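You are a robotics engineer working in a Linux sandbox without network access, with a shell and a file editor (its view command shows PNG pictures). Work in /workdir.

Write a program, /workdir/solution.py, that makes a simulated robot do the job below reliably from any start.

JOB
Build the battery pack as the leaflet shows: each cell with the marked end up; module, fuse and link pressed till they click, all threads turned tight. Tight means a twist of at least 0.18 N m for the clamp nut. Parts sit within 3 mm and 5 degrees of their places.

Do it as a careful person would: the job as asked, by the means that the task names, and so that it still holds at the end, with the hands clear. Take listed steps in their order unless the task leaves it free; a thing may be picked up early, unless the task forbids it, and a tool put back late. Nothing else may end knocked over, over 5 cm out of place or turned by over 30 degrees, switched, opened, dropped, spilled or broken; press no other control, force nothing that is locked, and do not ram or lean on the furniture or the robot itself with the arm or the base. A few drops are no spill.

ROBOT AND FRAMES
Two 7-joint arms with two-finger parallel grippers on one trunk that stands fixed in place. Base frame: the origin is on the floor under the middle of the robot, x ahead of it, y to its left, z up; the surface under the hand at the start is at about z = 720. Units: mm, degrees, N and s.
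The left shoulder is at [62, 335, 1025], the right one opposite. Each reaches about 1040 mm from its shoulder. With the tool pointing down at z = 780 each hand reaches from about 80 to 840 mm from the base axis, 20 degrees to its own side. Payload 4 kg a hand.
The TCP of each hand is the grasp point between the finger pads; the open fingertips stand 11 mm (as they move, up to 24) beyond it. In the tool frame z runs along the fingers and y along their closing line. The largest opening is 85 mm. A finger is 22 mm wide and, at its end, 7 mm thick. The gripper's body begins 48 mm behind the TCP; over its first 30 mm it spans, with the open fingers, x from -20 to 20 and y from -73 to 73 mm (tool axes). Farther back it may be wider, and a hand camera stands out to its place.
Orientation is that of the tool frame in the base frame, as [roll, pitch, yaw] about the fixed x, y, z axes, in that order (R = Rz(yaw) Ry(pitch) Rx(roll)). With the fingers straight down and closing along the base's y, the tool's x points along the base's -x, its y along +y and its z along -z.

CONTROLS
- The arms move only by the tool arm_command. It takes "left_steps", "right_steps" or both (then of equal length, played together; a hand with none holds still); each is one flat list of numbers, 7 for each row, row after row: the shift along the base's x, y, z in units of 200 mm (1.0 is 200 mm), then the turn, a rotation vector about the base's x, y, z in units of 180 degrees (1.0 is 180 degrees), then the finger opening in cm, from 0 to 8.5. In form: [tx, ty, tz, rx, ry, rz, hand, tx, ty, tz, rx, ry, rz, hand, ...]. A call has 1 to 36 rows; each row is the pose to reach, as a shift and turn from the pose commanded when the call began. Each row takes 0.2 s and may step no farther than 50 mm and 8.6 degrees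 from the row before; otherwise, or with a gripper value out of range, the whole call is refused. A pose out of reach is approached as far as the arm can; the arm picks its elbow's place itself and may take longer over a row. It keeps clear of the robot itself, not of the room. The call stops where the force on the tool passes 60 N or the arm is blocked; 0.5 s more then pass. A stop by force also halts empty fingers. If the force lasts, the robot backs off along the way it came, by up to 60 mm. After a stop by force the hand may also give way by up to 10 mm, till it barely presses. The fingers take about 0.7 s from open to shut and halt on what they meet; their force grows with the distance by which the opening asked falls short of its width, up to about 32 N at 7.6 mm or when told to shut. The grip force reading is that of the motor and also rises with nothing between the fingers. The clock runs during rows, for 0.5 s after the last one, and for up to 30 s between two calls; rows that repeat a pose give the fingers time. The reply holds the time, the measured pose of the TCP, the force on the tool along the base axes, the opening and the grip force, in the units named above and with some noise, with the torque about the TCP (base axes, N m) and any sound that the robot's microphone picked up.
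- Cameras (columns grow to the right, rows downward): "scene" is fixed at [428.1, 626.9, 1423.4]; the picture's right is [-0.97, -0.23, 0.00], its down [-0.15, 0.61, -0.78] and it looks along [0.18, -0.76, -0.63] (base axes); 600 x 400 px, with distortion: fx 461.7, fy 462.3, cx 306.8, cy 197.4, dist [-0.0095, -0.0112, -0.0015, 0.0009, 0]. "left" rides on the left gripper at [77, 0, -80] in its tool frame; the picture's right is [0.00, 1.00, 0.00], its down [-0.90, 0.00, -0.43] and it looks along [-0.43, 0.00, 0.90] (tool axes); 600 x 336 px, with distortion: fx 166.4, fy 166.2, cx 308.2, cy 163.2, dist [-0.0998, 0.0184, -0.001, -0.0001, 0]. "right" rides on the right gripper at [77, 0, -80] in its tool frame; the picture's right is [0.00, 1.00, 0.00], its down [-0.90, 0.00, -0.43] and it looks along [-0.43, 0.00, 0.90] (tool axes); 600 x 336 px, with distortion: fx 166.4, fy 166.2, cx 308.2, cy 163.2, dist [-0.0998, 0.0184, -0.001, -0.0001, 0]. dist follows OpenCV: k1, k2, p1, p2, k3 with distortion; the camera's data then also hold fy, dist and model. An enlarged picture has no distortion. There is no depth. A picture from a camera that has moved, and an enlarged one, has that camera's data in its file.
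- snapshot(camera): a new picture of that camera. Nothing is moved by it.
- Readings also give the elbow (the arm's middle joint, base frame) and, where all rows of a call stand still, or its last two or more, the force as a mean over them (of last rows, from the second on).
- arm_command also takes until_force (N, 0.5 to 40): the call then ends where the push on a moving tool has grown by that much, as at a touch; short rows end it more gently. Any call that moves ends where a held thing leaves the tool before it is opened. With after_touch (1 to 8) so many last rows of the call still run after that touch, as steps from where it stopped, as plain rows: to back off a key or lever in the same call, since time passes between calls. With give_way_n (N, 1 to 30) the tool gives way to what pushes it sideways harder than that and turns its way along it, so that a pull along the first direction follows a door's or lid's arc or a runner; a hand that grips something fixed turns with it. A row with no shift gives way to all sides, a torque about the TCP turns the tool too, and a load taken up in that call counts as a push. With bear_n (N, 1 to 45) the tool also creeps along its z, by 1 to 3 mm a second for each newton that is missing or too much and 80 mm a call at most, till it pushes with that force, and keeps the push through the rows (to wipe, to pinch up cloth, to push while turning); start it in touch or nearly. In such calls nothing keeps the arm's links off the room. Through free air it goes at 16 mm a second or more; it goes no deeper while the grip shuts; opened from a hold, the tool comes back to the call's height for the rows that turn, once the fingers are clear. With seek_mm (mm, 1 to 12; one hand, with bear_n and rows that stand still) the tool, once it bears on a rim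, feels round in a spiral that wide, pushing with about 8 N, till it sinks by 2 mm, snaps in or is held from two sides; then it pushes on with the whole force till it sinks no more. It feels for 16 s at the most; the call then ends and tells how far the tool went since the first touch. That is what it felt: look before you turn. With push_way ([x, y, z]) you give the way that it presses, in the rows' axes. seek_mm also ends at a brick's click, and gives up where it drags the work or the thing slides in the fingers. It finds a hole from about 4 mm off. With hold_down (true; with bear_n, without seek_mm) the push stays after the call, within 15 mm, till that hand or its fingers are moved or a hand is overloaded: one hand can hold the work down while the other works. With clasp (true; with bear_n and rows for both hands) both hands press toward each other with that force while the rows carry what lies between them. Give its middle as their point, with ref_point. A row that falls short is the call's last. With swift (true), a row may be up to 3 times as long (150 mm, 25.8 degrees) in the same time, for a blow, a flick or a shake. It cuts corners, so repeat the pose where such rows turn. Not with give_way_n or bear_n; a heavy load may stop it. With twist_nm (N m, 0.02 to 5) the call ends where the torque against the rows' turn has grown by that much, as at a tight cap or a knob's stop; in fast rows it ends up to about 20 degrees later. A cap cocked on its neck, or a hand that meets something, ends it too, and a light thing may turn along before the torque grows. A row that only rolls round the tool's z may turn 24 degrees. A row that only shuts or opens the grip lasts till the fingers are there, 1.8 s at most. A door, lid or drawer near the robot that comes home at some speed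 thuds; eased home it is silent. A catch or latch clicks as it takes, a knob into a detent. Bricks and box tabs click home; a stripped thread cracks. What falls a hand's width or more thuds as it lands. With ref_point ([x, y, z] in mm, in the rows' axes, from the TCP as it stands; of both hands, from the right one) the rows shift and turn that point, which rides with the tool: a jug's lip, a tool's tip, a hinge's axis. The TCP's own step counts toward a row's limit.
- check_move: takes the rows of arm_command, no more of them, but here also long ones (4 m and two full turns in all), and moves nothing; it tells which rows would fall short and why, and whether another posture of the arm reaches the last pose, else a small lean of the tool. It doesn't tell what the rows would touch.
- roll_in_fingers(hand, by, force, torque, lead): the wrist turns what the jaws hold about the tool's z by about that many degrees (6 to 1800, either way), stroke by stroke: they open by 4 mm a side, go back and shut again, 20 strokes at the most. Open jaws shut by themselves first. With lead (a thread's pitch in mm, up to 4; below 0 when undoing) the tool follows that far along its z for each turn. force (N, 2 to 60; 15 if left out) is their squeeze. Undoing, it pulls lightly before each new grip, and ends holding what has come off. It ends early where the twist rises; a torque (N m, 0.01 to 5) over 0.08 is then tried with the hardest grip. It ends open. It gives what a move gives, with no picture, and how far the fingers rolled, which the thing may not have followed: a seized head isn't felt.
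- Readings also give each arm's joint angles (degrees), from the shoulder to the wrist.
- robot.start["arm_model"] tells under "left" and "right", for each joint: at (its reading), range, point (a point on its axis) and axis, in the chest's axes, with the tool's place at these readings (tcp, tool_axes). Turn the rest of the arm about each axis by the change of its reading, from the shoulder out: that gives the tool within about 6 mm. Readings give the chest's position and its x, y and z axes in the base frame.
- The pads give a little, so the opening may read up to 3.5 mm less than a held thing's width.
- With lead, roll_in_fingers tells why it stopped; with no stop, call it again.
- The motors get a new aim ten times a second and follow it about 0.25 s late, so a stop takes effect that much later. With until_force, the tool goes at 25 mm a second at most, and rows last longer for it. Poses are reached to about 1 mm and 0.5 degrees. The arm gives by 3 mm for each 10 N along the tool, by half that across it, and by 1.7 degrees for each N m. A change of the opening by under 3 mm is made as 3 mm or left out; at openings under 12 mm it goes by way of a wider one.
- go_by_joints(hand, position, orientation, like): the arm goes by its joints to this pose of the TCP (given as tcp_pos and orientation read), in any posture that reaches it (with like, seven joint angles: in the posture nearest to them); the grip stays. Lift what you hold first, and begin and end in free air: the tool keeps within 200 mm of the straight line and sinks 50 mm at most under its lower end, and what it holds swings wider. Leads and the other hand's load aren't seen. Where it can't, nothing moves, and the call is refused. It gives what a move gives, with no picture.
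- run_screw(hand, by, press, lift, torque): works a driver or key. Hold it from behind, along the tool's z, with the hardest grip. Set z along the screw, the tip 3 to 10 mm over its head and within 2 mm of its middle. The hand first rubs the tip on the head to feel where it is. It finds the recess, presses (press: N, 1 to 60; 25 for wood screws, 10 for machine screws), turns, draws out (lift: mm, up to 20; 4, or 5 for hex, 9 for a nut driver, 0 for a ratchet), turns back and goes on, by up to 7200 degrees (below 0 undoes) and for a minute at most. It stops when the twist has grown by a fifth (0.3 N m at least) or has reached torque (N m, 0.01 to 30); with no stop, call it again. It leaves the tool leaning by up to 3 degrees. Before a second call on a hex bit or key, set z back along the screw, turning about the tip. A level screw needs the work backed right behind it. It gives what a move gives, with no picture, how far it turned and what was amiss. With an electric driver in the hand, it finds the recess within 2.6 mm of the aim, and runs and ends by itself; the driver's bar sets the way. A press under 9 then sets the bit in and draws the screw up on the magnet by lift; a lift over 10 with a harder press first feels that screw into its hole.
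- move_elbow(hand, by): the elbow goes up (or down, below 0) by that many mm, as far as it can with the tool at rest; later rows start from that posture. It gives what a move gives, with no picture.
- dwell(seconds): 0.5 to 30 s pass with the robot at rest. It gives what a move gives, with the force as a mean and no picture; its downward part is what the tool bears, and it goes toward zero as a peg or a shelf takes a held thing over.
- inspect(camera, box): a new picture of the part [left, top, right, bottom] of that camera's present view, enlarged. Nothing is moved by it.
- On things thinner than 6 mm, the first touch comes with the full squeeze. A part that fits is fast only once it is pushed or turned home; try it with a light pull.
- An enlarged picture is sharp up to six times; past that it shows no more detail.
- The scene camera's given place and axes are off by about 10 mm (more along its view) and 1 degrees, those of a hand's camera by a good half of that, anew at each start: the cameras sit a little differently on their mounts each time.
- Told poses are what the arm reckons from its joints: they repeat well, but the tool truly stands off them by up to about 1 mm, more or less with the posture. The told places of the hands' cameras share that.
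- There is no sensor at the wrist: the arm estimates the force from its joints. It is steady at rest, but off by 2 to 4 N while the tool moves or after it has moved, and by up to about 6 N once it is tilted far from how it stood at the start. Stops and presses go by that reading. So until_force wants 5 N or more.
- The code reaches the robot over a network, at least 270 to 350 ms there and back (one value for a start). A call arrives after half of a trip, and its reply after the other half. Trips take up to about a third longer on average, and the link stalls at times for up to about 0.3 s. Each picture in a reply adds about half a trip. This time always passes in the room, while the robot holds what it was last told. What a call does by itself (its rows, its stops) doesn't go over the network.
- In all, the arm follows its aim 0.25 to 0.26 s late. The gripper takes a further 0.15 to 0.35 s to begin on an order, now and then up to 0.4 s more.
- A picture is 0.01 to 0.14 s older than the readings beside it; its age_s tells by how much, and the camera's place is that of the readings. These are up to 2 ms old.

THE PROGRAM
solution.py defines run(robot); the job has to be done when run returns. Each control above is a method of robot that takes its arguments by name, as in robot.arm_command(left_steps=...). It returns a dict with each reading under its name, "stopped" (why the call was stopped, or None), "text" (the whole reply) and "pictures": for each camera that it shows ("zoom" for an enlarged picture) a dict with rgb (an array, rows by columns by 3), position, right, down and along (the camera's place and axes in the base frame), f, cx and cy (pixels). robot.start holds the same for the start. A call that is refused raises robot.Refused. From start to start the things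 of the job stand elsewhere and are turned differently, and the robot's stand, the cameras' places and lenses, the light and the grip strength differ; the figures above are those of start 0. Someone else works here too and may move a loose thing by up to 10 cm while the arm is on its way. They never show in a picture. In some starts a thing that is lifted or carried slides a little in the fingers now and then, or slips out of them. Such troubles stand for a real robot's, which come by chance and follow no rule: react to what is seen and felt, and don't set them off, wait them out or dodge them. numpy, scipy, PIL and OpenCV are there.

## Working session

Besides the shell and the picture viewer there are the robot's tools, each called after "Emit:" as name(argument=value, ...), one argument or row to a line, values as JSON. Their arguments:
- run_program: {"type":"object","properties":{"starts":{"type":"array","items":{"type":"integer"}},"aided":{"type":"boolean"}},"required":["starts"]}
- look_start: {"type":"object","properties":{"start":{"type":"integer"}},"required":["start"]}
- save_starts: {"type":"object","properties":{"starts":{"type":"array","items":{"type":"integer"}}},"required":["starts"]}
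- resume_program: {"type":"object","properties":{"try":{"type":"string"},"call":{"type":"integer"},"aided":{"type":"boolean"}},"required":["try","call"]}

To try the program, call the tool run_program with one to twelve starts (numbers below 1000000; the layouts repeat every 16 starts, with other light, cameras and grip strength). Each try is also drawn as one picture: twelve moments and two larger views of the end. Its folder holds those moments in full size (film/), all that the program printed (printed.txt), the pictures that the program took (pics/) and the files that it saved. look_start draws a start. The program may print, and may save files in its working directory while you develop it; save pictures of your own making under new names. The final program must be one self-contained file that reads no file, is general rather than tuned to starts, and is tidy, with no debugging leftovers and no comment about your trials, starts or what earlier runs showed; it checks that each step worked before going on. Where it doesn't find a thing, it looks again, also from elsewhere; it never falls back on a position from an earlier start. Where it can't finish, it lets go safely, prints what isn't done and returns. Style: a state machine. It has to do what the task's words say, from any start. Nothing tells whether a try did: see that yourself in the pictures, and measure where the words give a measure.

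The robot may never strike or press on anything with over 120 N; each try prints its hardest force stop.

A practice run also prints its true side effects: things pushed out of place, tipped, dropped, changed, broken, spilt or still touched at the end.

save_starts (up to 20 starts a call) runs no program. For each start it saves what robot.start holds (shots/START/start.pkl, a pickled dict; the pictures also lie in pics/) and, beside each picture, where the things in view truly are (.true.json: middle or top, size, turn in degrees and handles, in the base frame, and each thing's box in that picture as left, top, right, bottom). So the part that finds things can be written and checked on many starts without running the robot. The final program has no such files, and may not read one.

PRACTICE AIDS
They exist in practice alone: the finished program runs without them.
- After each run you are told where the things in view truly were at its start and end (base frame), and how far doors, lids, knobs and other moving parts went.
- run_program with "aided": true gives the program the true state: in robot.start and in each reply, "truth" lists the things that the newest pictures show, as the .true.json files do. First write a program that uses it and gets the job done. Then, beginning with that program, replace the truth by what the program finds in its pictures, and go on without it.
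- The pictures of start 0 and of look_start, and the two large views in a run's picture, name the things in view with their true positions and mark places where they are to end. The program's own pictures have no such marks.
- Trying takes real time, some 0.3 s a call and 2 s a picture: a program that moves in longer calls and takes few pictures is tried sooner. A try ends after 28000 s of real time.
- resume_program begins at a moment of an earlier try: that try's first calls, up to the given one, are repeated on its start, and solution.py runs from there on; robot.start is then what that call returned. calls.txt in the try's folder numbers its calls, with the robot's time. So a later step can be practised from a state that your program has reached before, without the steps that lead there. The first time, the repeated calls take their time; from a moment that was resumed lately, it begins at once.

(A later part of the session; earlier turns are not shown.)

```bash
cd /workdir; cat src/g_build.py
```

```text
# ---------------------------------------------------------------- the state machine

CRUISE = TABLE + 118          # gripper and load cross the bench above this height
LABEL_HEIGHT = TABLE + PLATE
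MOST_SETBACKS = 14
PITCH = 1.0

# Yaw, lean, aim in front of the label, and height of the poses from which a camera is calibrated.
LABEL_STATIONS = [(0, 10, 0, 880), (45, 25, 0, 890), (70, -10, 30, 880), (110, -35, 30, 880), (165, -25, 50, 880)]
# Position, yaw and lean of the left hand's poses for looking over the bench; the right hand mirrors them.
FRONT_STATIONS = [((600, 400, 910), 0, 0), ((600, 130, 910), 0, 0), ((650, 40, 890), 0, 10)]
BACK_STATIONS = [((620, 200, 910), 130, -15), ((640, 420, 910), 170, -15)]


class Builder:
    """Each state is a method that returns the next state; a Setback leads to the state recover."""

    def __init__(self, robot):
        self.robot = robot
        self.hands = [Hand(robot, "left"), Hand(robot, "right")]
        self.world = World(self.hands)
        self.move = self.hand = self.held = None      # the move under way, its hand, and the part's pose in that
        self.examined = set()
        self.setbacks = 0

    def run(self):
        state = self.unfold
        while state:
            try:
                state = state()
            except (Setback, self.robot.Refused) as trouble:
                print(f"Setback in {state.__name__}: {trouble}")
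                self.setbacks += 1
                state = self.recover if self.setbacks <= MOST_SETBACKS else None

    # -- helpers

    def other(self, hand):
        return self.hands[hand is self.hands[0]]

    def park(self, hand):
        goal = pointing((400, 520 * hand.side, 1020), 30 * hand.side)
        if norm(hand.aim[:3, 3] - goal[:3, 3]) > 10:
            hand.travel(goal, CRUISE)

    def call_up(self, hand, opening):
        """Parks the other hand and sets this one's opening for its next move."""
        self.park(self.other(hand))
        hand.opening = opening

    def look_from(self, hand, stations):
        views = []
        for (x, y, z), yaw, lean in stations:
            hand.travel(pointing((x, y * hand.side, z), yaw * hand.side, lean), CRUISE)
            views.append(hand.look())
        return views

    def spot_cradle(self, views):
        area = grid(spaced(500, 820, 4), spaced(-340, 340, 4))
        turns = [frame(yaw=yaw) for yaw in spaced(-45, 45, 5)]
        found = [entry for view in views for entry in search(CRADLE, [view], area, [(LABEL_HEIGHT, turns)])]
        score, pose = max(found, key=lambda entry: entry[0], default=(0, None))
        if score < 0.3:
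            raise Setback("the cradle was not seen")
        return pose

    def calibrate(self, hand, sightings):
        found = [(view, sight_label(view, self.world.cradle.pose)) for view in sightings]
        found = [(view, *sighting) for view, sighting in found if sighting]
        if len(found) < 3:
            raise Setback("the cradle's label could not be read")
        pose = fit_label([(view, marks) for view, _, marks in found], found[0][1], hand.camera)[0]
        for view in sightings:
            view.refresh()
        pose[2, 3], marks = LABEL_HEIGHT, [(view, read_marks(view, pose)) for view in sightings]
        pose, miss = fit_label(marks, pose, hand.camera)
        if miss > 0.5:
            raise Setback("the views of the label do not agree")
        hand.label_height, self.world.cradle.pose = pose[2, 3], pose

    def sight_cradle(self, hand, tool, load=NO_LOAD):
        """Measures the cradle's pose anew, from near this tool pose where the fingers leave the label in view."""
        near = self.world.cradle.pose.copy()
        near[2, 3] = hand.label_height
        boxes = np.vstack([gripper_boxes(max(hand.opening, hand.width))[:11], bounds(load)])
        steps = grid(spaced(-160, 40, 40), spaced(-120, 120, 40), [0], [0], [0], spaced(-80, 80, 40))
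        poses = np.array([hand.within_reach(stepped(tool, step)) for step in steps])
        marks = np.array([readable_marks(hand.camera, inv(near) @ pose, boxes) for pose in poses])
        costs = excess(-marks, -7, 1.5) + hand.strain(poses) + norm(steps / ([120] * 5 + [25]), axis=1)
        hand.travel(poses[np.argmin(costs)], CRUISE, load)
        view = hand.look(apply(near, LABEL_CORNERS))
        sighting = sight_label(view, near)
        if not sighting:
            raise Setback("the cradle is not where it was")
        self.world.cradle.pose = fit_label([(view, sighting[1])], near, rise=0.15)[0]

    @property
    def load(self):
        """The held part's corners in the tool frame."""
        return apply(self.held, self.move.part.kind.corners)

    def check_hold(self):
        """Sees where the part sits in the fingers; it can slide and turn in the plane of the pads."""
        hand, kind = self.hand, self.move.part.kind
        view = hand.look(apply(hand.pose @ self.held, kind.corners * ([2, 1.1, 2] if kind.long else 1.5)))
        pose, share = fit_outline(kind, [view], view.tool @ self.held, [0.5, 0.1, 0.5, 0.05, 0.15, 0.05], view.tool[:3, :3])
        self.held = inv(view.tool) @ pose

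    def above(self, tool):
        """The pose over this one at which gripper and load clear all that is on the bench."""
        points = np.vstack([box_corners(gripper_boxes(self.hand.width)), self.load])
        return shifted(tool, UP * max(CRUISE - 6 - apply(tool, points)[:, 2].min(), 0))

    def grasp(self, hand, grip, pose):
        """Shuts the fingers on the part that stands at this pose."""
        off = step_between(np.eye(4), inv(pose @ grip.tool) @ hand.pose) * [1, 0, 1, 0, 1, 0]
        hand.set_opening(0)
        if not -4.5 < hand.width - grip.width < 3:
            raise Setback(f"the fingers shut to {hand.width:.0f} mm, not to {grip.width:.0f} mm")
        self.hand, self.held = hand, inv(grip.tool @ stepped(np.eye(4), off))

    def let_go(self, stroke):
        hand, self.held = self.hand, None
        hand.set_opening(self.move.place.grip.width + stroke)
        hand.lift(HOVER)

    def set_fingertips(self, hold, margin=0.0):
        """Sets a hand's shut fingertips on a spot, which may be higher than supposed by the margin."""
        hand = hold.hand
        hand.opening = 0
        hand.travel(shifted(hold.tool, UP * HOVER), CRUISE)
        hand.move(shifted(hold.tool, UP * (margin + 15)), 15)
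        hand.feel(shifted(hold.tool, -UP * 4), shift=2.5)
        if not -4 < hand.pose[2, 3] - hold.tool[2, 3] < margin + 4:
            raise Setback("the fingertips did not come down where they should")

    def roll(self, hand, seat, degrees, torque):
        """Turns a nut down till the torque is reached. Returns how far the fingers rolled, and whether it was."""
        rolled = 0.0
        while degrees - rolled > 30:
            hand.use("roll_in_fingers", by=degrees - rolled, force=20, torque=torque, lead=PITCH)
            stroke = abs(hand.reply["fingers rolled"])
            rolled += stroke
            seat.pose = shifted(seat.pose, -UP * PITCH * stroke / 360)
            if hand.reply["stopped"] or stroke < 5:
                return rolled, "torque asked for" in hand.reply["text"]
        return rolled, False

    # -- states

    def unfold(self):
        for hand in self.hands:
            hand.use("go_by_joints", position=[480, 330 * hand.side, 1040], orientation=[180, 0, 180 + 40 * hand.side],
                     like=[-15, 30, -20, 80, 10, 75, 120])
        return self.survey

    def survey(self):
        """Looks over the bench with both hands, and calibrates their cameras on the first round."""
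        world, views, cradle = self.world, [], None
        for hand in self.hands:
            self.call_up(hand, 85)
            fresh = hand.label_height is None
            seen = self.look_from(hand, FRONT_STATIONS)
            if fresh:
                balance_colours(hand.camera, seen)
            world.cradle = cradle = cradle or Part(CRADLE, self.spot_cradle(seen[1:]))
            labels = []
            for yaw, lean, ahead, height in LABEL_STATIONS[::1 if fresh else 2]:
                hand.travel(hand.viewpoint(apply(cradle.pose, (-ahead, 0, 0)), yaw * hand.side, lean, height), CRUISE)
                seen.append(hand.look())
                if fresh:
                    labels.append(hand.look(apply(cradle.pose, LABEL_CORNERS * [2, 1.1, 1])))
                elif yaw == 0:
                    self.sight_cradle(hand, hand.aim)
            if fresh:
                self.calibrate(hand, labels)
            views += seen + self.look_from(hand, BACK_STATIONS)
        for view in views:
            view.refresh()
        world.take_stock(views)
        self.examined.clear()
        return self.choose

    def choose(self):
        world = self.world
        seat = next((seat for seat in world.seats if not seat.filled), None)
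        nuts = [world.nut_of(hand) for hand in self.hands]
        if all(nut.filled for nut in nuts) and not all(nut.fast for nut in nuts):
            return self.tighten
        if not seat:
            return self.finish
        self.unseen = [part for part in world.loose if part.kind is seat.kind is not CELL and part not in self.examined]
        if self.unseen:
            return self.examine
        self.move = seat.kind is NUT and world.cradle_move() or world.next_move(seat)
        part = self.move.part
        if part.kind not in (CELL, CRADLE) and part not in self.examined:
            self.unseen = [part]
            return self.examine
        return self.draw_cradle if part is world.cradle else self.fetch

    def examine(self):
        """Looks closely at a part from two sides."""
        part = self.unseen[0]
        hand = self.hands[bool(part.pose[1, 3] < 0)]
        self.call_up(hand, 85)
        around = part.pose[:3, 3] + grid(*[[-1, 1]] * 3) * ((130, 130, 10) if part.kind.long else (42, 42, 10))
        views = []
        for yaw, lean in ((0, 15), (150, -25)):
            hand.travel(hand.viewpoint(part.pose[:3, 3], yaw * hand.side, lean, CRUISE + 30), CRUISE)
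            views.append(hand.look(around))
            self.world.bench.carve(views[-1])
        pose, score, share = fit_part(part.kind, views, part.pose, resting_play(part.kind), reach=4)
        if score + share < 0.55:
            raise Setback(f"the {part.kind.name} is not where it was")
        part.pose = pose
        self.examined.add(part)
        return self.choose

    def fetch(self):
        """Hovers over the part, measures its place once more, and picks it up."""
        pick, part = self.move.pick, self.move.part
        hand, kind = pick.hand, part.kind
        self.call_up(hand, pick.grip.width + PICK_STROKE)
        hand.travel(shifted(pick.tool, UP * HOVER), CRUISE)
        view = hand.look(np.vstack([part.points + shift for shift in grid([-14, 14], [-14, 14], [0])]))
        pose, score, share = fit_part(kind, [view], pick.pose, [4, 4, 0.05, 0.05, 0.05, 6 if kind.period else 0.05])
        if score + share < 0.55:
            raise Setback(f"the {kind.name} is not where it was")
        step = step_between(pick.pose, pose)
        part.pose = pose
        if norm(step[:3]) > 5 or norm(step[3:]) > 10:
            return self.choose
        tool = pose @ pick.grip.tool
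        hand.move(shifted(tool, UP * 45))
        if hand.feel(tool) and hand.pose[2, 3] > tool[2, 3] + 1.5:
            raise Setback(f"the fingers met something beside the {kind.name}")
        self.grasp(hand, pick.grip, pose)
        hand.move(shifted(hand.aim, UP * HOVER), 10)
        return self.hand_over if self.move.meeting else self.insert if self.move.seat else self.set_down

    def hand_over(self):
        giving, taking = self.move.meeting
        giver, taker = giving.hand, taking.hand
        giver.travel(giving.pose @ inv(self.held), CRUISE, self.load)
        self.check_hold()
        cell = giver.pose @ self.held @ inv(giving.pose) @ taking.pose
        away = cell[:3, 2] * np.sign(taking.grip.tool[2, 3])
        taker.opening = taking.grip.width + 20
        taker.travel(shifted(cell @ taking.grip.tool, away * 110), CRUISE)
        taker.move(shifted(cell @ taking.grip.tool, away * 45))
        view = taker.look(apply(cell, CELL.corners * [3, 3, 1.3]))
        cell, share = fit_outline(CELL, [view], cell, [1, 1, 1, 0.3, 0.3, 0.05], cell[:3, :3])
        if share < 0.15:
            raise Setback("the cell is not in the giving hand")
        taker.move(shifted(cell @ taking.grip.tool, away * 35))
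        if taker.feel(cell @ taking.grip.tool):
            raise Setback("the taking hand met something")
        self.grasp(taker, taking.grip, cell)
        giver.set_opening(giving.grip.width + 20)
        giver.move(shifted(giver.aim, -away * 110), 20)
        self.park(giver)
        return self.insert

    def set_down(self):
        hand, move = self.hand, self.move
        hand.travel(self.above(move.place.tool), CRUISE, self.load)
        self.check_hold()
        tool = move.place.pose @ inv(self.held)
        hand.move(shifted(tool, UP * 40), 20)
        hand.feel(shifted(tool, -UP * 1.5), force=6)
        if hand.pose[2, 3] > tool[2, 3] + 5:
            raise Setback(f"the {move.part.kind.name} came down on something")
        move.part.pose = move.place.pose
        self.let_go(PICK_STROKE)
        return self.choose

    def draw_cradle(self):
        """Takes the cradle by its fuse socket and draws it over the mat."""
        move, cradle = self.move, self.world.cradle
        hand, grip = move.pick.hand, move.pick.grip
        self.call_up(hand, grip.width + PICK_STROKE)
        self.sight_cradle(hand, shifted(move.pick.tool, UP * 130))
        tool = cradle.pose @ grip.tool
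        hand.travel(shifted(tool, UP * 90), CRUISE)
        hand.move(shifted(tool, UP * 45), 20)
        if hand.feel(tool) and hand.pose[2, 3] > tool[2, 3] + 2:
            raise Setback("the fingers met something beside the socket")
        self.grasp(hand, grip, cradle.pose)
        stuck = hand.feel(shifted(hand.aim, (move.place.pose - cradle.pose)[:3, 3] * [1, 1, 0]), force=20)
        cradle.pose = hand.pose @ self.held
        self.let_go(PICK_STROKE)
        self.sight_cradle(hand, shifted(hand.aim, UP * 70))
        if stuck:
            raise Setback("the cradle ran into something")
        return self.choose

    def insert(self):
        """Measures cradle and held part from just beside the seat, and lowers the part into it."""
        hand, world, seat = self.hand, self.world, self.move.seat
        within = inv(world.cradle.pose) @ self.move.place.pose
        self.sight_cradle(hand, self.above(self.move.place.pose @ inv(self.held)), self.load)
        self.check_hold()
        tool = world.cradle.pose @ within @ inv(self.held)

        def height():
            return hand.pose[2, 3] - tool[2, 3]

        hand.travel(hand.within_reach(self.above(tool), LONGEST_REACH), CRUISE - 8, self.load)
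        hand.move(shifted(tool, UP * max(seat.entry + 12, min(height(), 55))), 20)
        if not hand.feel(shifted(tool, UP * (seat.entry + 2.5))):
            hand.feel(shifted(tool, -UP * 2), force=9, shift=1.5)
        if height() > seat.entry + 4:
            raise Setback(f"the {seat.name} met something over its seat")
        if height() > 2:
            hand.bear(9, 2)
        if height() > max(seat.entry - 3, seat.entry / 2):
            hand.bear(9, 0.4, seek_mm=4)
        elif height() > 2.5:
            hand.feel(shifted(hand.aim, -UP * (height() + 1)), force=9, shift=1.5)
        return self.screw_on if seat.kind is NUT else self.press if seat.kind in (MODULE, FUSE, LINK) else self.release

    def screw_on(self):
        """Runs a nut down to just above the strip; run further, it would lever up the other end."""
        self.roll(self.hand, self.move.seat, 4.2 * 360, torque=0.06)
        return self.release

    def tighten(self):
        """One hand holds the cradle down while the other turns its nut tight."""
        world = self.world
        hand = next(hand for hand in self.hands if not world.nut_of(hand).fast)
        holder, seat = self.other(hand), world.nut_of(hand)
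        self.call_up(hand, GRIPS[NUT][0].width + PICK_STROKE)
        turning = Planner(self.hands, NUT, world.bench.wood).places(world.pose_of(seat), hand.side)
        if not turning:
            raise Setback(f"the {seat.name} is out of reach")
        within = inv(world.cradle.pose) @ turning[0].tool
        self.sight_cradle(hand, hand.within_reach(shifted(turning[0].tool, UP * 50)))
        tool = world.cradle.pose @ within
        hand.travel(hand.within_reach(shifted(tool, UP * 30), LONGEST_REACH), CRUISE - 8)
        self.set_fingertips(world.fingertip_hold([holder], (-22, 106 * holder.side, 0)))
        holder.bear(20, 1.5, hold_down=True)
        if hand.feel(tool) and hand.pose[2, 3] > tool[2, 3] + 2:
            raise Setback(f"the fingers met something beside the {seat.name}")
        rolled, seat.fast = self.roll(hand, seat, 5 * 360, torque=0.3)
        hand.lift(30)
        holder.lift(HOVER)
        if not seat.fast:
            raise Setback(f"the {seat.name} does not get tight")
        if rolled > 150:
            world.nut_of(holder).fast = False
        return self.choose

    def press(self):
        hand, seat = self.hand, self.move.seat
        for force in (18, 28):
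            hand.bear(force, 2)
            seat.fast = "click" in hand.reply["text"]
            if seat.fast:
                break
        return self.release

    def release(self):
        seat = self.move.seat
        self.let_go(RELEASE_STROKE if seat.kind is not NUT else PICK_STROKE)
        seat.filled = True
        self.world.loose.remove(self.move.part)
        return self.press_home if seat.kind in (MODULE, FUSE, LINK) and not seat.fast else self.choose

    def press_home(self):
        """Presses on the top of a part with shut fingers till it clicks."""
        seat = self.move.seat
        top = seat.kind.corners[seat.kind.corners[:, 2] > seat.kind.corners[:, 2].max() - 0.05]
        hold = self.world.fingertip_hold([self.hand], apply(seat.pose, top.mean(axis=0)))
        self.set_fingertips(hold, seat.entry)
        for force in (20, 32, 45):
            hold.hand.bear(force, 3)
            seat.fast = "click" in hold.hand.reply["text"]
            if seat.fast:
                break
        hold.hand.lift(HOVER)
        return self.choose

    def recover(self):
        return None

    def finish(self):
        for hand in self.hands:
            self.park(hand)
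        return None


def run(robot):
    Builder(robot).run()
```

```bash
cd /workdir; cat src/a_base.py src/b_parts.py src/c_view.py
```

```text
"""Builds the battery pack with two arms, guided by their hand cameras.

Lengths are in mm, angles in degrees, forces in N. A pose is a 4 x 4 matrix. The cradle's frame
lies in the middle of its label: x points from the sockets to the cells, y along the row, z up.
"""
import itertools
from dataclasses import dataclass, field
from functools import cached_property

import cv2
import numpy as np
from numpy.linalg import inv, norm
from scipy.optimize import least_squares
from scipy.spatial import cKDTree
from scipy.spatial.transform import Rotation

TABLE = 720.0
UP = np.array([0.0, 0.0, 1.0])
NO_LOAD = np.zeros((0, 3))


class Setback(Exception):
    """A step did not work; the state machine looks round and tries again."""


# ---------------------------------------------------------------- geometry

def frame(x=0.0, y=0.0, z=0.0, roll=0.0, pitch=0.0, yaw=0.0):
    pose = np.eye(4)
    pose[:3, :3] = Rotation.from_euler("xyz", [roll, pitch, yaw], degrees=True).as_matrix()
    pose[:3, 3] = x, y, z
    return pose


def pointing(point, yaw=0.0, lean=0.0):
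    """Tool pose with the fingers down; a positive lean lowers the camera's side."""
    return frame(*point, pitch=180 - lean, yaw=yaw)


def apply(pose, points):
    return np.asarray(points, float) @ pose[:3, :3].T + pose[:3, 3]


def shifted(pose, shift):
    pose = pose.copy()
    pose[:3, 3] += shift
    return pose


def stepped(pose, step):
    """The pose shifted by step[:3] and turned about its own origin by the rotation vector step[3:]."""
    pose = shifted(pose, step[:3])
    pose[:3, :3] = cv2.Rodrigues(np.radians(np.asarray(step[3:], float)))[0] @ pose[:3, :3]
    return pose


def step_between(start, end):
    turn = Rotation.from_matrix(end[:3, :3] @ start[:3, :3].T).as_rotvec(degrees=True)
    return np.r_[end[:3, 3] - start[:3, 3], turn]


def unit(vectors):
    return vectors / np.maximum(norm(vectors, axis=-1, keepdims=True), 1e-9)


def dot(a, b):
    return np.sum(a * b, axis=-1)


def angle(a, b):
    return np.degrees(np.arccos(np.clip(dot(unit(a), unit(b)), -1, 1)))


def angle_about(axis, a, b):
    return np.degrees(np.arctan2(dot(axis, np.cross(a, b)), dot(a, b)))


def heading(pose):
    return np.degrees(np.arctan2(pose[1, 0], pose[0, 0]))


def spaced(low, high, gap):
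    return np.linspace(low, high, int(np.ceil((high - low) / gap)) + 1)


def grid(*axes):
    return np.stack(np.meshgrid(*axes, indexing="ij"), -1).reshape(-1, len(axes)).astype(float)


def sample(items, most):
    return items[np.random.default_rng(0).permutation(len(items))[:most]]


def excess(value, start, span):
    """A penalty that begins at start and is 1 a span further on."""
    return np.maximum((value - start) / span, 0) ** 2


# ---------------------------------------------------------------- the gripper's shape

def tip_length(opening):
    """How far the fingertips stand beyond the TCP."""
    return np.interp(opening, [0, 20, 40, 60, 85], [24.3, 24.3, 22.8, 19.0, 11.0])


def gripper_boxes(opening, stroke=0.0):
    """Low and high corners of boxes round the gripper as it shuts by the stroke; the pads come first."""
    tip, inner = tip_length(opening - stroke), opening / 2
    finger = [[(-11, inner - stroke / 2, tip - 38), (11, inner + 7.5, tip)],
              [(-7, inner, tip - 38), (7, inner + 12.5, tip - 6.5)],
              [(-14.5, inner, tip - 50), (14.5, inner + 32, tip - 38)],
              [(-20, max(inner - 8, 0), -50), (20, inner + 20, tip - 44)],
              [(-8, inner, -88), (8, max(63, inner + 34), tip - 50)]]
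    both = [box for (x0, y0, z0), (x1, y1, z1) in finger
            for box in ([(x0, y0, z0), (x1, y1, z1)], [(x0, -y1, z0), (x1, -y0, z1)])]
    body = [[(-20, -42, -100), (20, 42, -48)], [(-38, -38, -140), (38, 38, -100)],
            [(-46, -46, -310), (46, 46, -140)], [(-55, -25, -118), (-20, 25, -82)],
            [(20, -21, -118), (98, 21, -83)], [(35, -47, -165), (80, 47, -140)]]
    return np.array(both + body, float)


def bounds(points):
    """The box round the points as a list of one box, or of none."""
    return np.array([[points.min(axis=0), points.max(axis=0)]]) if len(points) else np.zeros((0, 2, 3))


def box_corners(boxes):
    picks = np.array(list(itertools.product((0, 1), repeat=3)))
    return boxes[:, picks, np.arange(3)].reshape(-1, 3)


def box_distance(boxes, points):
    """The smallest distance between any box and any point; negative inside."""
    if not len(points):
        return np.inf
    beyond = np.maximum(boxes[:, None, 0] - points, points - boxes[:, None, 1])
    return (norm(np.maximum(beyond, 0), axis=2) + np.minimum(beyond.max(axis=2), 0)).min()


def crosses(boxes, eye, points):
    """Which lines of sight from the eye to the points pass through a box."""
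    rays = np.where(np.abs(points - eye) < 1e-6, 1e-6, points - eye)
    cuts = (boxes[:, None] - eye) / rays[None, :, None]
    enter, leave = cuts.min(axis=2).max(axis=2), cuts.max(axis=2).min(axis=2)
    return ((enter < leave) & (enter < 1) & (leave > 0)).any(axis=0)


# ---------------------------------------------------------------- the parts' shapes

# Hue range, saturation range and value range of each colour once the mat has its known tint.
COLOURS = {
    "red": ((-20, 11), (0.42, 1), (0.15, 2)), "orange": ((11, 33), (0.6, 1), (0.2, 2)),
    "yellow": ((40, 66), (0.6, 1), (0.2, 2)), "wood": ((22, 50), (0.25, 0.6), (0.25, 2)),
    "green": ((95, 175), (0.28, 1), (0.1, 2)), "blue": ((216, 243), (0.4, 1), (0.16, 2)),
    "purple": ((246, 295), (0.3, 1), (0.12, 2)), "mat": ((190, 228), (0.2, 0.5), (0.33, 2)),
    "pale": ((-60, 300), (0, 0.2), (0.36, 2)), "dark": ((-60, 300), (0, 1), (0, 0.3)),
}
COLOUR_CODE = {name: code for code, name in enumerate(COLOURS, 1)}
VIVID = [COLOUR_CODE[name] for name in ("red", "orange", "yellow", "green", "blue", "purple")]
MAT_TINT = np.array([110.0, 140.0, 165.0])


class Solid:
    """An upright convex prism of one colour."""

    def __init__(self, outline, bottom, top, colour):
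        self.outline, self.bottom, self.top, self.colour = np.array(outline, float), bottom, top, colour
        self.corners = np.array([(*point, z) for z in (bottom, top) for point in self.outline])
        self.sides = np.roll(self.outline, -1, axis=0) - self.outline
        flanks = unit(np.c_[self.sides[:, 1], -self.sides[:, 0]])
        self.normals = np.vstack([np.c_[flanks, np.zeros(len(flanks))], UP, -UP])
        self.offsets = np.r_[dot(flanks, self.outline), top, -bottom]

    def depth(self, points):
        """How deep the points lie in the solid; negative outside."""
        return (self.offsets - points @ self.normals.T).min(axis=1)

    def entry(self, eye, rays):
        """After how many of its lengths each ray from the eye enters the solid; infinite if it misses."""
        slope = rays @ self.normals.T
        cuts = (self.offsets - self.normals @ eye) / np.where(np.abs(slope) < 1e-9, 1e-9, slope)
        enter, leave = np.where(slope < 0, cuts, 0).max(axis=1), np.where(slope < 0, np.inf, cuts).min(axis=1)
        return np.where(enter < leave, enter, np.inf)

    def skin(self, gap, inset=0.0):
        """Points on the surface with their normals, at least inset from the rims."""
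        lengths = np.r_[0, np.cumsum(norm(self.sides, axis=1))]
        along = spaced(0, lengths[-1], gap)[:-1] + inset if inset or len(self.sides) > 4 else np.concatenate(
            [spaced(low, high, gap)[:-1] for low, high in zip(lengths, lengths[1:])])
        side = np.minimum(np.searchsorted(lengths, along, "right") - 1, len(self.sides) - 1)
        rim = self.outline[side] + unit(self.sides[side]) * (along - lengths[side])[:, None]
        heights = spaced(self.bottom + inset, self.top - inset, gap) if self.top - self.bottom >= 2 * inset else []
        face = grid(*[spaced(low + inset, max(high - inset, low + inset), gap)
                      for low, high in zip(self.outline.min(axis=0), self.outline.max(axis=0))])
        face = face[(self.offsets[:-2] - face @ self.normals[:-2, :2].T).min(axis=1) > inset - 0.01]
        layers = [(rim, z, self.normals[side]) for z in heights]
        layers += [(face, self.top, [UP] * len(face)), (face, self.bottom, [-UP] * len(face))]
        return (np.vstack([np.c_[flat, np.full(len(flat), z)] for flat, z, _ in layers]),
                np.vstack([np.reshape(normals, (-1, 3)) for _, _, normals in layers]))


def block(length, width, bottom, top, colour, x=0.0, y=0.0):
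    corners = np.array([(-1, -1), (1, -1), (1, 1), (-1, 1)]) * (length / 2, width / 2)
    return Solid(corners + (x, y), bottom, top, colour)


def rod(diameter, bottom, top, colour, x=0.0, y=0.0):
    turns = np.radians(np.arange(0, 360, 15))
    return Solid(np.c_[np.cos(turns), np.sin(turns)] * diameter / 2 + (x, y), bottom, top, colour)


@dataclass(eq=False)
class Kind:
    """What a part looks like. Its frame has z up when it is built in; the first solid is its body."""
    name: str
    solids: list
    period: float = 180.0                       # it is the same after this turn about z; 0 if it is round
    holes: list = field(default_factory=list)   # upright holes, as solids
    gap: float = 4.0                            # spacing of the points whose colours are compared
    buried: float = -np.inf                     # below this level it may be hidden in a hole
    rests: list = field(default_factory=list)   # how it is found lying: pitch, and height over the table
    lookalikes: list = field(default_factory=lambda: [np.eye(4)])   # turns that leave its outline the same
    pins: bool = False                          # whether the solids after its body are pins

    @property
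    def colour(self):
        return self.solids[0].colour

    @cached_property
    def corners(self):
        return np.vstack([solid.corners for solid in self.solids])

    @cached_property
    def points(self):
        """Points all over the part, for keeping the gripper clear of it."""
        return np.vstack([solid.skin(4.0)[0] for solid in self.solids])

    @cached_property
    def spots(self):
        """Points of known colour on the outside, their normals and their colour codes."""
        found = []
        for solid in (solid for solid in self.solids if solid.colour):
            points, normals = solid.skin(min(self.gap, np.ptp(solid.corners, axis=0).max() / 5), 1.5)
            covered = [other.depth(points + normals * 0.3) > 0 for other in self.solids if other is not solid]
            covered += [hole.depth(points) > -1.5 for hole in self.holes]
            keep = ~np.any(covered + [np.zeros(len(points), bool)], axis=0)
            found.append(np.c_[points, normals, np.full(len(points), COLOUR_CODE[solid.colour])][keep])
        found = np.vstack(found)
        return found[:, :3], found[:, 3:6], found[:, 6].astype(int)

    @cached_property
    def halo(self):
        """Points a little way off the body, where its colour must not show when seen across their normals."""
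        points, normals = self.solids[0].skin(2 * self.gap)
        points = points + 6 * normals
        keep = np.all([solid.depth(points) < -3 for solid in self.solids if solid.colour], axis=0)
        if self.size[2] < 2:
            return points[keep & (normals[:, 2] == 0)], normals[keep & (normals[:, 2] == 0)] * 0.55
        return points[keep], normals[keep]

    @cached_property
    def spins(self):
        return np.array([frame(yaw=yaw) for yaw in np.arange(0, 360, self.period or 15)])

    @cached_property
    def size(self):
        return np.ptp(self.solids[0].corners, axis=0)

    @property
    def long(self):
        return bool(self.size[1] > 100)

    def colours_along(self, eye, rays):
        """The code of the colour that each ray from the eye meets first; 0 for none."""
        entries = [np.full(len(rays), 1e9)] + [solid.entry(eye, rays) for solid in self.solids]
        return np.array([0] + [COLOUR_CODE.get(solid.colour, 0) for solid in self.solids])[np.argmin(entries, axis=0)]

    def turns(self, pitch):
        """The ways in which it can lie with this pitch, as far as they look different."""
        if not self.period and pitch % 180 == 0:
            return [frame(pitch=pitch)]
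        step = 4 if self.long else 15
        return [frame(pitch=pitch, yaw=yaw) for yaw in range(0, 360 if self.period != 180 else 180, step)]


SLOT_Y = (np.arange(8) - 3.5) * 24.0
POSTS = (-108.0, 108.0)
ROW_X, POST_TOP, BLOCK_TOP, PLATE = 22.0, 79.0, 24.0, 12.0

CRADLE = Kind("cradle", period=360, gap=7, solids=[
    *[block(12, 21, -0.1, 0.1, "red", 0, y) for y in SLOT_Y[1::2]],
    *[block(0.2, 21, 8, 20, "red", 8, y) for y in SLOT_Y[1::2]],
    block(14, 26, 0, 10.8, "yellow", -25, -75), block(14, 32, 0, 12.6, None, -25, -12),
    block(11, 36, 0, 7.7, None, -25, 60), block(90, 240, -PLATE, -0.1, "dark", 2),
    block(28, 196, 0, BLOCK_TOP, None, ROW_X + 0.1),
    *[rod(5.8, 0, POST_TOP, None, ROW_X, y) for y in POSTS]])
CELL = Kind(
    "cell", period=0, gap=5, buried=-12, rests=[(0, 32.5), (0, 38.5), (180, 32.5), (180, 38.5)],
    solids=[rod(18.4, -23, 23, "green"), rod(18.4, 23, 30, "red"), rod(18.4, -30, -23, "dark"),
            rod(18.4, 30, 31.5, "green"), rod(18.4, -32.3, -30, "green"), rod(15.3, 31.5, 31.7, "red"),
            rod(6.4, 31.7, 32.5, None), rod(13.8, -32.5, -32.3, "pale")])
CLAMP = Kind(
    "clamp", gap=9, rests=[(0, 12.5)],
    solids=[block(26.8, 231.6, -2.5, 0, "orange"), block(26, 194.5, -12.7, -2.5, "orange")],
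    holes=[*[rod(11, -13, 0, None, 0, y) for y in SLOT_Y], *[rod(7.2, -3, 0, None, 0, y) for y in POSTS]])
STRIP = Kind(
    "contact strip", gap=7, rests=[(0, 5.5), (0, 15), (-24, 11), (24, 11), (-42, 10), (42, 10)],
    solids=[block(26.2, 231.8, -0.1, 0, "green"), block(26, 231.6, -1.6, -0.1, None), block(20, 15, 0, 11, "pale"),
            *[block(10, 34, 0, 0.1, None, 0, y) for y in (-72, -24, 24, 72)],
            *[rod(6, -5.5, -1.6, None, 0, y) for y in SLOT_Y]],
    holes=[rod(7.2, -1.6, 0, None, 0, y) for y in POSTS])
NUT = Kind(
    "nut", period=0, rests=[(0, 9.7)],
    solids=[rod(25.5, -4.8, 4.8, "purple"), rod(12, -9.8, -4.8, None)], holes=[rod(6.7, -10, 5, None)])
MODULE = Kind(
    "guard module", period=360, gap=3, rests=[(0, 8.3), (-35, 8.5), (35, 8.5)], lookalikes=[frame(), frame(yaw=180)],
    solids=[block(24, 46, -1.6, 0, "blue"), block(17, 24, 0, 9.1, None, 0, -4), block(17, 24, 9.1, 9.2, "pale", 0, -4),
            Solid([(-12, 23), (-12, 14), (-3, 23)], 0, 0.1, "pale"), block(5, 29.5, -8.4, -1.6, None)])
FUSE = Kind(
    "fuse", rests=[(90, 4.5)], lookalikes=[frame(), frame(roll=180)], pins=True,
    solids=[block(8.6, 28.6, -9.4, 9.4, "red"), *[block(0.8, 8, -20.5, -9.4, None, 0, y) for y in (-8, 8)]])
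LINK = Kind(
    "link", rests=[(90, 6)], lookalikes=[frame(roll=roll) for roll in (0, 90, 180, 270)], pins=True,
    solids=[block(11.2, 21.4, -10.5, 10.5, "yellow"), *[rod(3.6, -20.5, -10.5, None, 0, y) for y in (-5.5, 5.5)]])

# ---------------------------------------------------------------- pictures

HIDDEN = 255


def picture_pose(picture):
    pose = np.eye(4)
    axes = np.array([picture["right"], picture["down"], picture["along"]]).T
    pose[:3, :3], pose[:3, 3] = Rotation.from_matrix(axes).as_matrix(), picture["position"]
    return pose


class Camera:
    """A hand camera: where it is said to sit, the measured correction to that, and its colour cast."""

    def __init__(self, picture, tool):
        self.f, self.centre = picture["f"], np.array([picture["cx"], picture["cy"]])
        self.distortion = picture["dist"][:2]
        self.size = np.array(picture["rgb"].shape[1::-1], float)
        self.told = inv(tool) @ picture_pose(picture)
        self.correction = np.eye(4)
        self.gain = np.ones(3)

    @property
    def on_tool(self):
        return self.told @ self.correction

    def box_round(self, tool, points):
        local = apply(inv(tool @ self.on_tool), points)
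        flat = np.clip(local[:, :2] / np.maximum(local[:, 2:], 1), -2, 2)
        radius = np.minimum(dot(flat, flat), 4)[:, None]
        pixels = self.centre + self.f * flat * (1 + self.distortion[0] * radius + self.distortion[1] * radius ** 2)
        low, high = np.clip(pixels.min(axis=0), 0, self.size), np.clip(pixels.max(axis=0), 0, self.size)
        half = np.clip((high - low) / 2 + 2, self.size / 12, self.size / 2)
        middle = np.clip((low + high) / 2, half, self.size - half)
        return np.clip(np.r_[middle - half, middle + half], 0, np.r_[self.size, self.size])


class View:
    """An undistorted picture, with the pose and the opening of the hand that took it."""

    def __init__(self, picture, camera, opening):
        self.rgb, self.f, self.centre = picture["rgb"], picture["f"], np.array([picture["cx"], picture["cy"]])
        self.camera, self.told, self.opening = camera, picture_pose(picture), opening
        self.tool = self.told @ inv(camera.told)

    @property
    def pose(self):
        return self.told @ self.camera.correction

    def project(self, points):
        pose = self.pose
        local = (points - pose[:3, 3]) @ pose[:3, :3]
        return self.centre + self.f * local[..., :2] / np.maximum(local[..., 2:], 1e-3)

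    def shows(self, points, margin=0.0):
        """Which points lie in the picture, or no more than margin outside it."""
        half = np.array(self.rgb.shape[1::-1]) / 2
        depth = (points - self.pose[:3, 3]) @ self.pose[:3, 2]
        outside = (np.abs(self.project(points) - half) - half).max(axis=1)
        return (depth > 30) & (outside * depth < margin * self.f)

    @cached_property
    def colours(self):
        """The colour code of each pixel; 0 for none of the known ones, HIDDEN behind the fingers."""
        tinted = cv2.GaussianBlur(self.rgb.astype(np.float32), (0, 0), 0.7) * np.float32(self.camera.gain / 255)
        hsv = cv2.cvtColor(tinted, cv2.COLOR_RGB2HSV)
        hsv[..., 0] = (hsv[..., 0] + 60) % 360 - 60
        codes = np.zeros(hsv.shape[:2], np.uint8)
        for name, ranges in reversed(COLOURS.items()):
            codes[cv2.inRange(hsv, *np.transpose(ranges)) > 0] = COLOUR_CODE[name]
        for box in gripper_boxes(self.opening)[:6] + [[-1.0] * 3, [1.0] * 3]:
            pixels = self.project(apply(self.tool, box_corners(box[None])))
            cv2.fillConvexPoly(codes, cv2.convexHull(pixels.round().astype(np.int32)), HIDDEN)
        return np.pad(codes[1:-1, 1:-1], 1, constant_values=HIDDEN)

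    def refresh(self):
        """To be called when the camera's calibration has changed."""
        self.__dict__.pop("colours", None)

    def colour_at(self, pixels):
        height, width = self.colours.shape
        return self.colours[np.clip(pixels[..., 1] + 0.5, 0, height - 1).astype(int),
                            np.clip(pixels[..., 0] + 0.5, 0, width - 1).astype(int)]

    def rgb_at(self, pixels):
        return cv2.remap(self.rgb, pixels.astype(np.float32), None, cv2.INTER_LINEAR).astype(np.float32)

    def ray_to_height(self, pixels, height):
        rays = np.c_[(pixels - self.centre) / self.f, np.ones(len(pixels))] @ self.pose[:3, :3].T
        return self.pose[:3, 3] + rays * (height - self.pose[2, 3]) / rays[:, 2:]


def balance_colours(camera, views):
    """Sets the camera's gains so that the mat, the commonest bluish thing on the bench, has its tint."""
    bench = grid(spaced(500, 760, 6), spaced(-350, 300, 6), [TABLE])
    seen = np.vstack([view.rgb_at(view.project(bench)[None])[0] for view in views])
    seen = seen[seen.sum(axis=1) > 120]
    blueness = (seen[:, 2] - seen[:, 0]) / seen.sum(axis=1)
    camera.gain = MAT_TINT / np.median(seen[blueness > np.median(blueness)], axis=0)
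```

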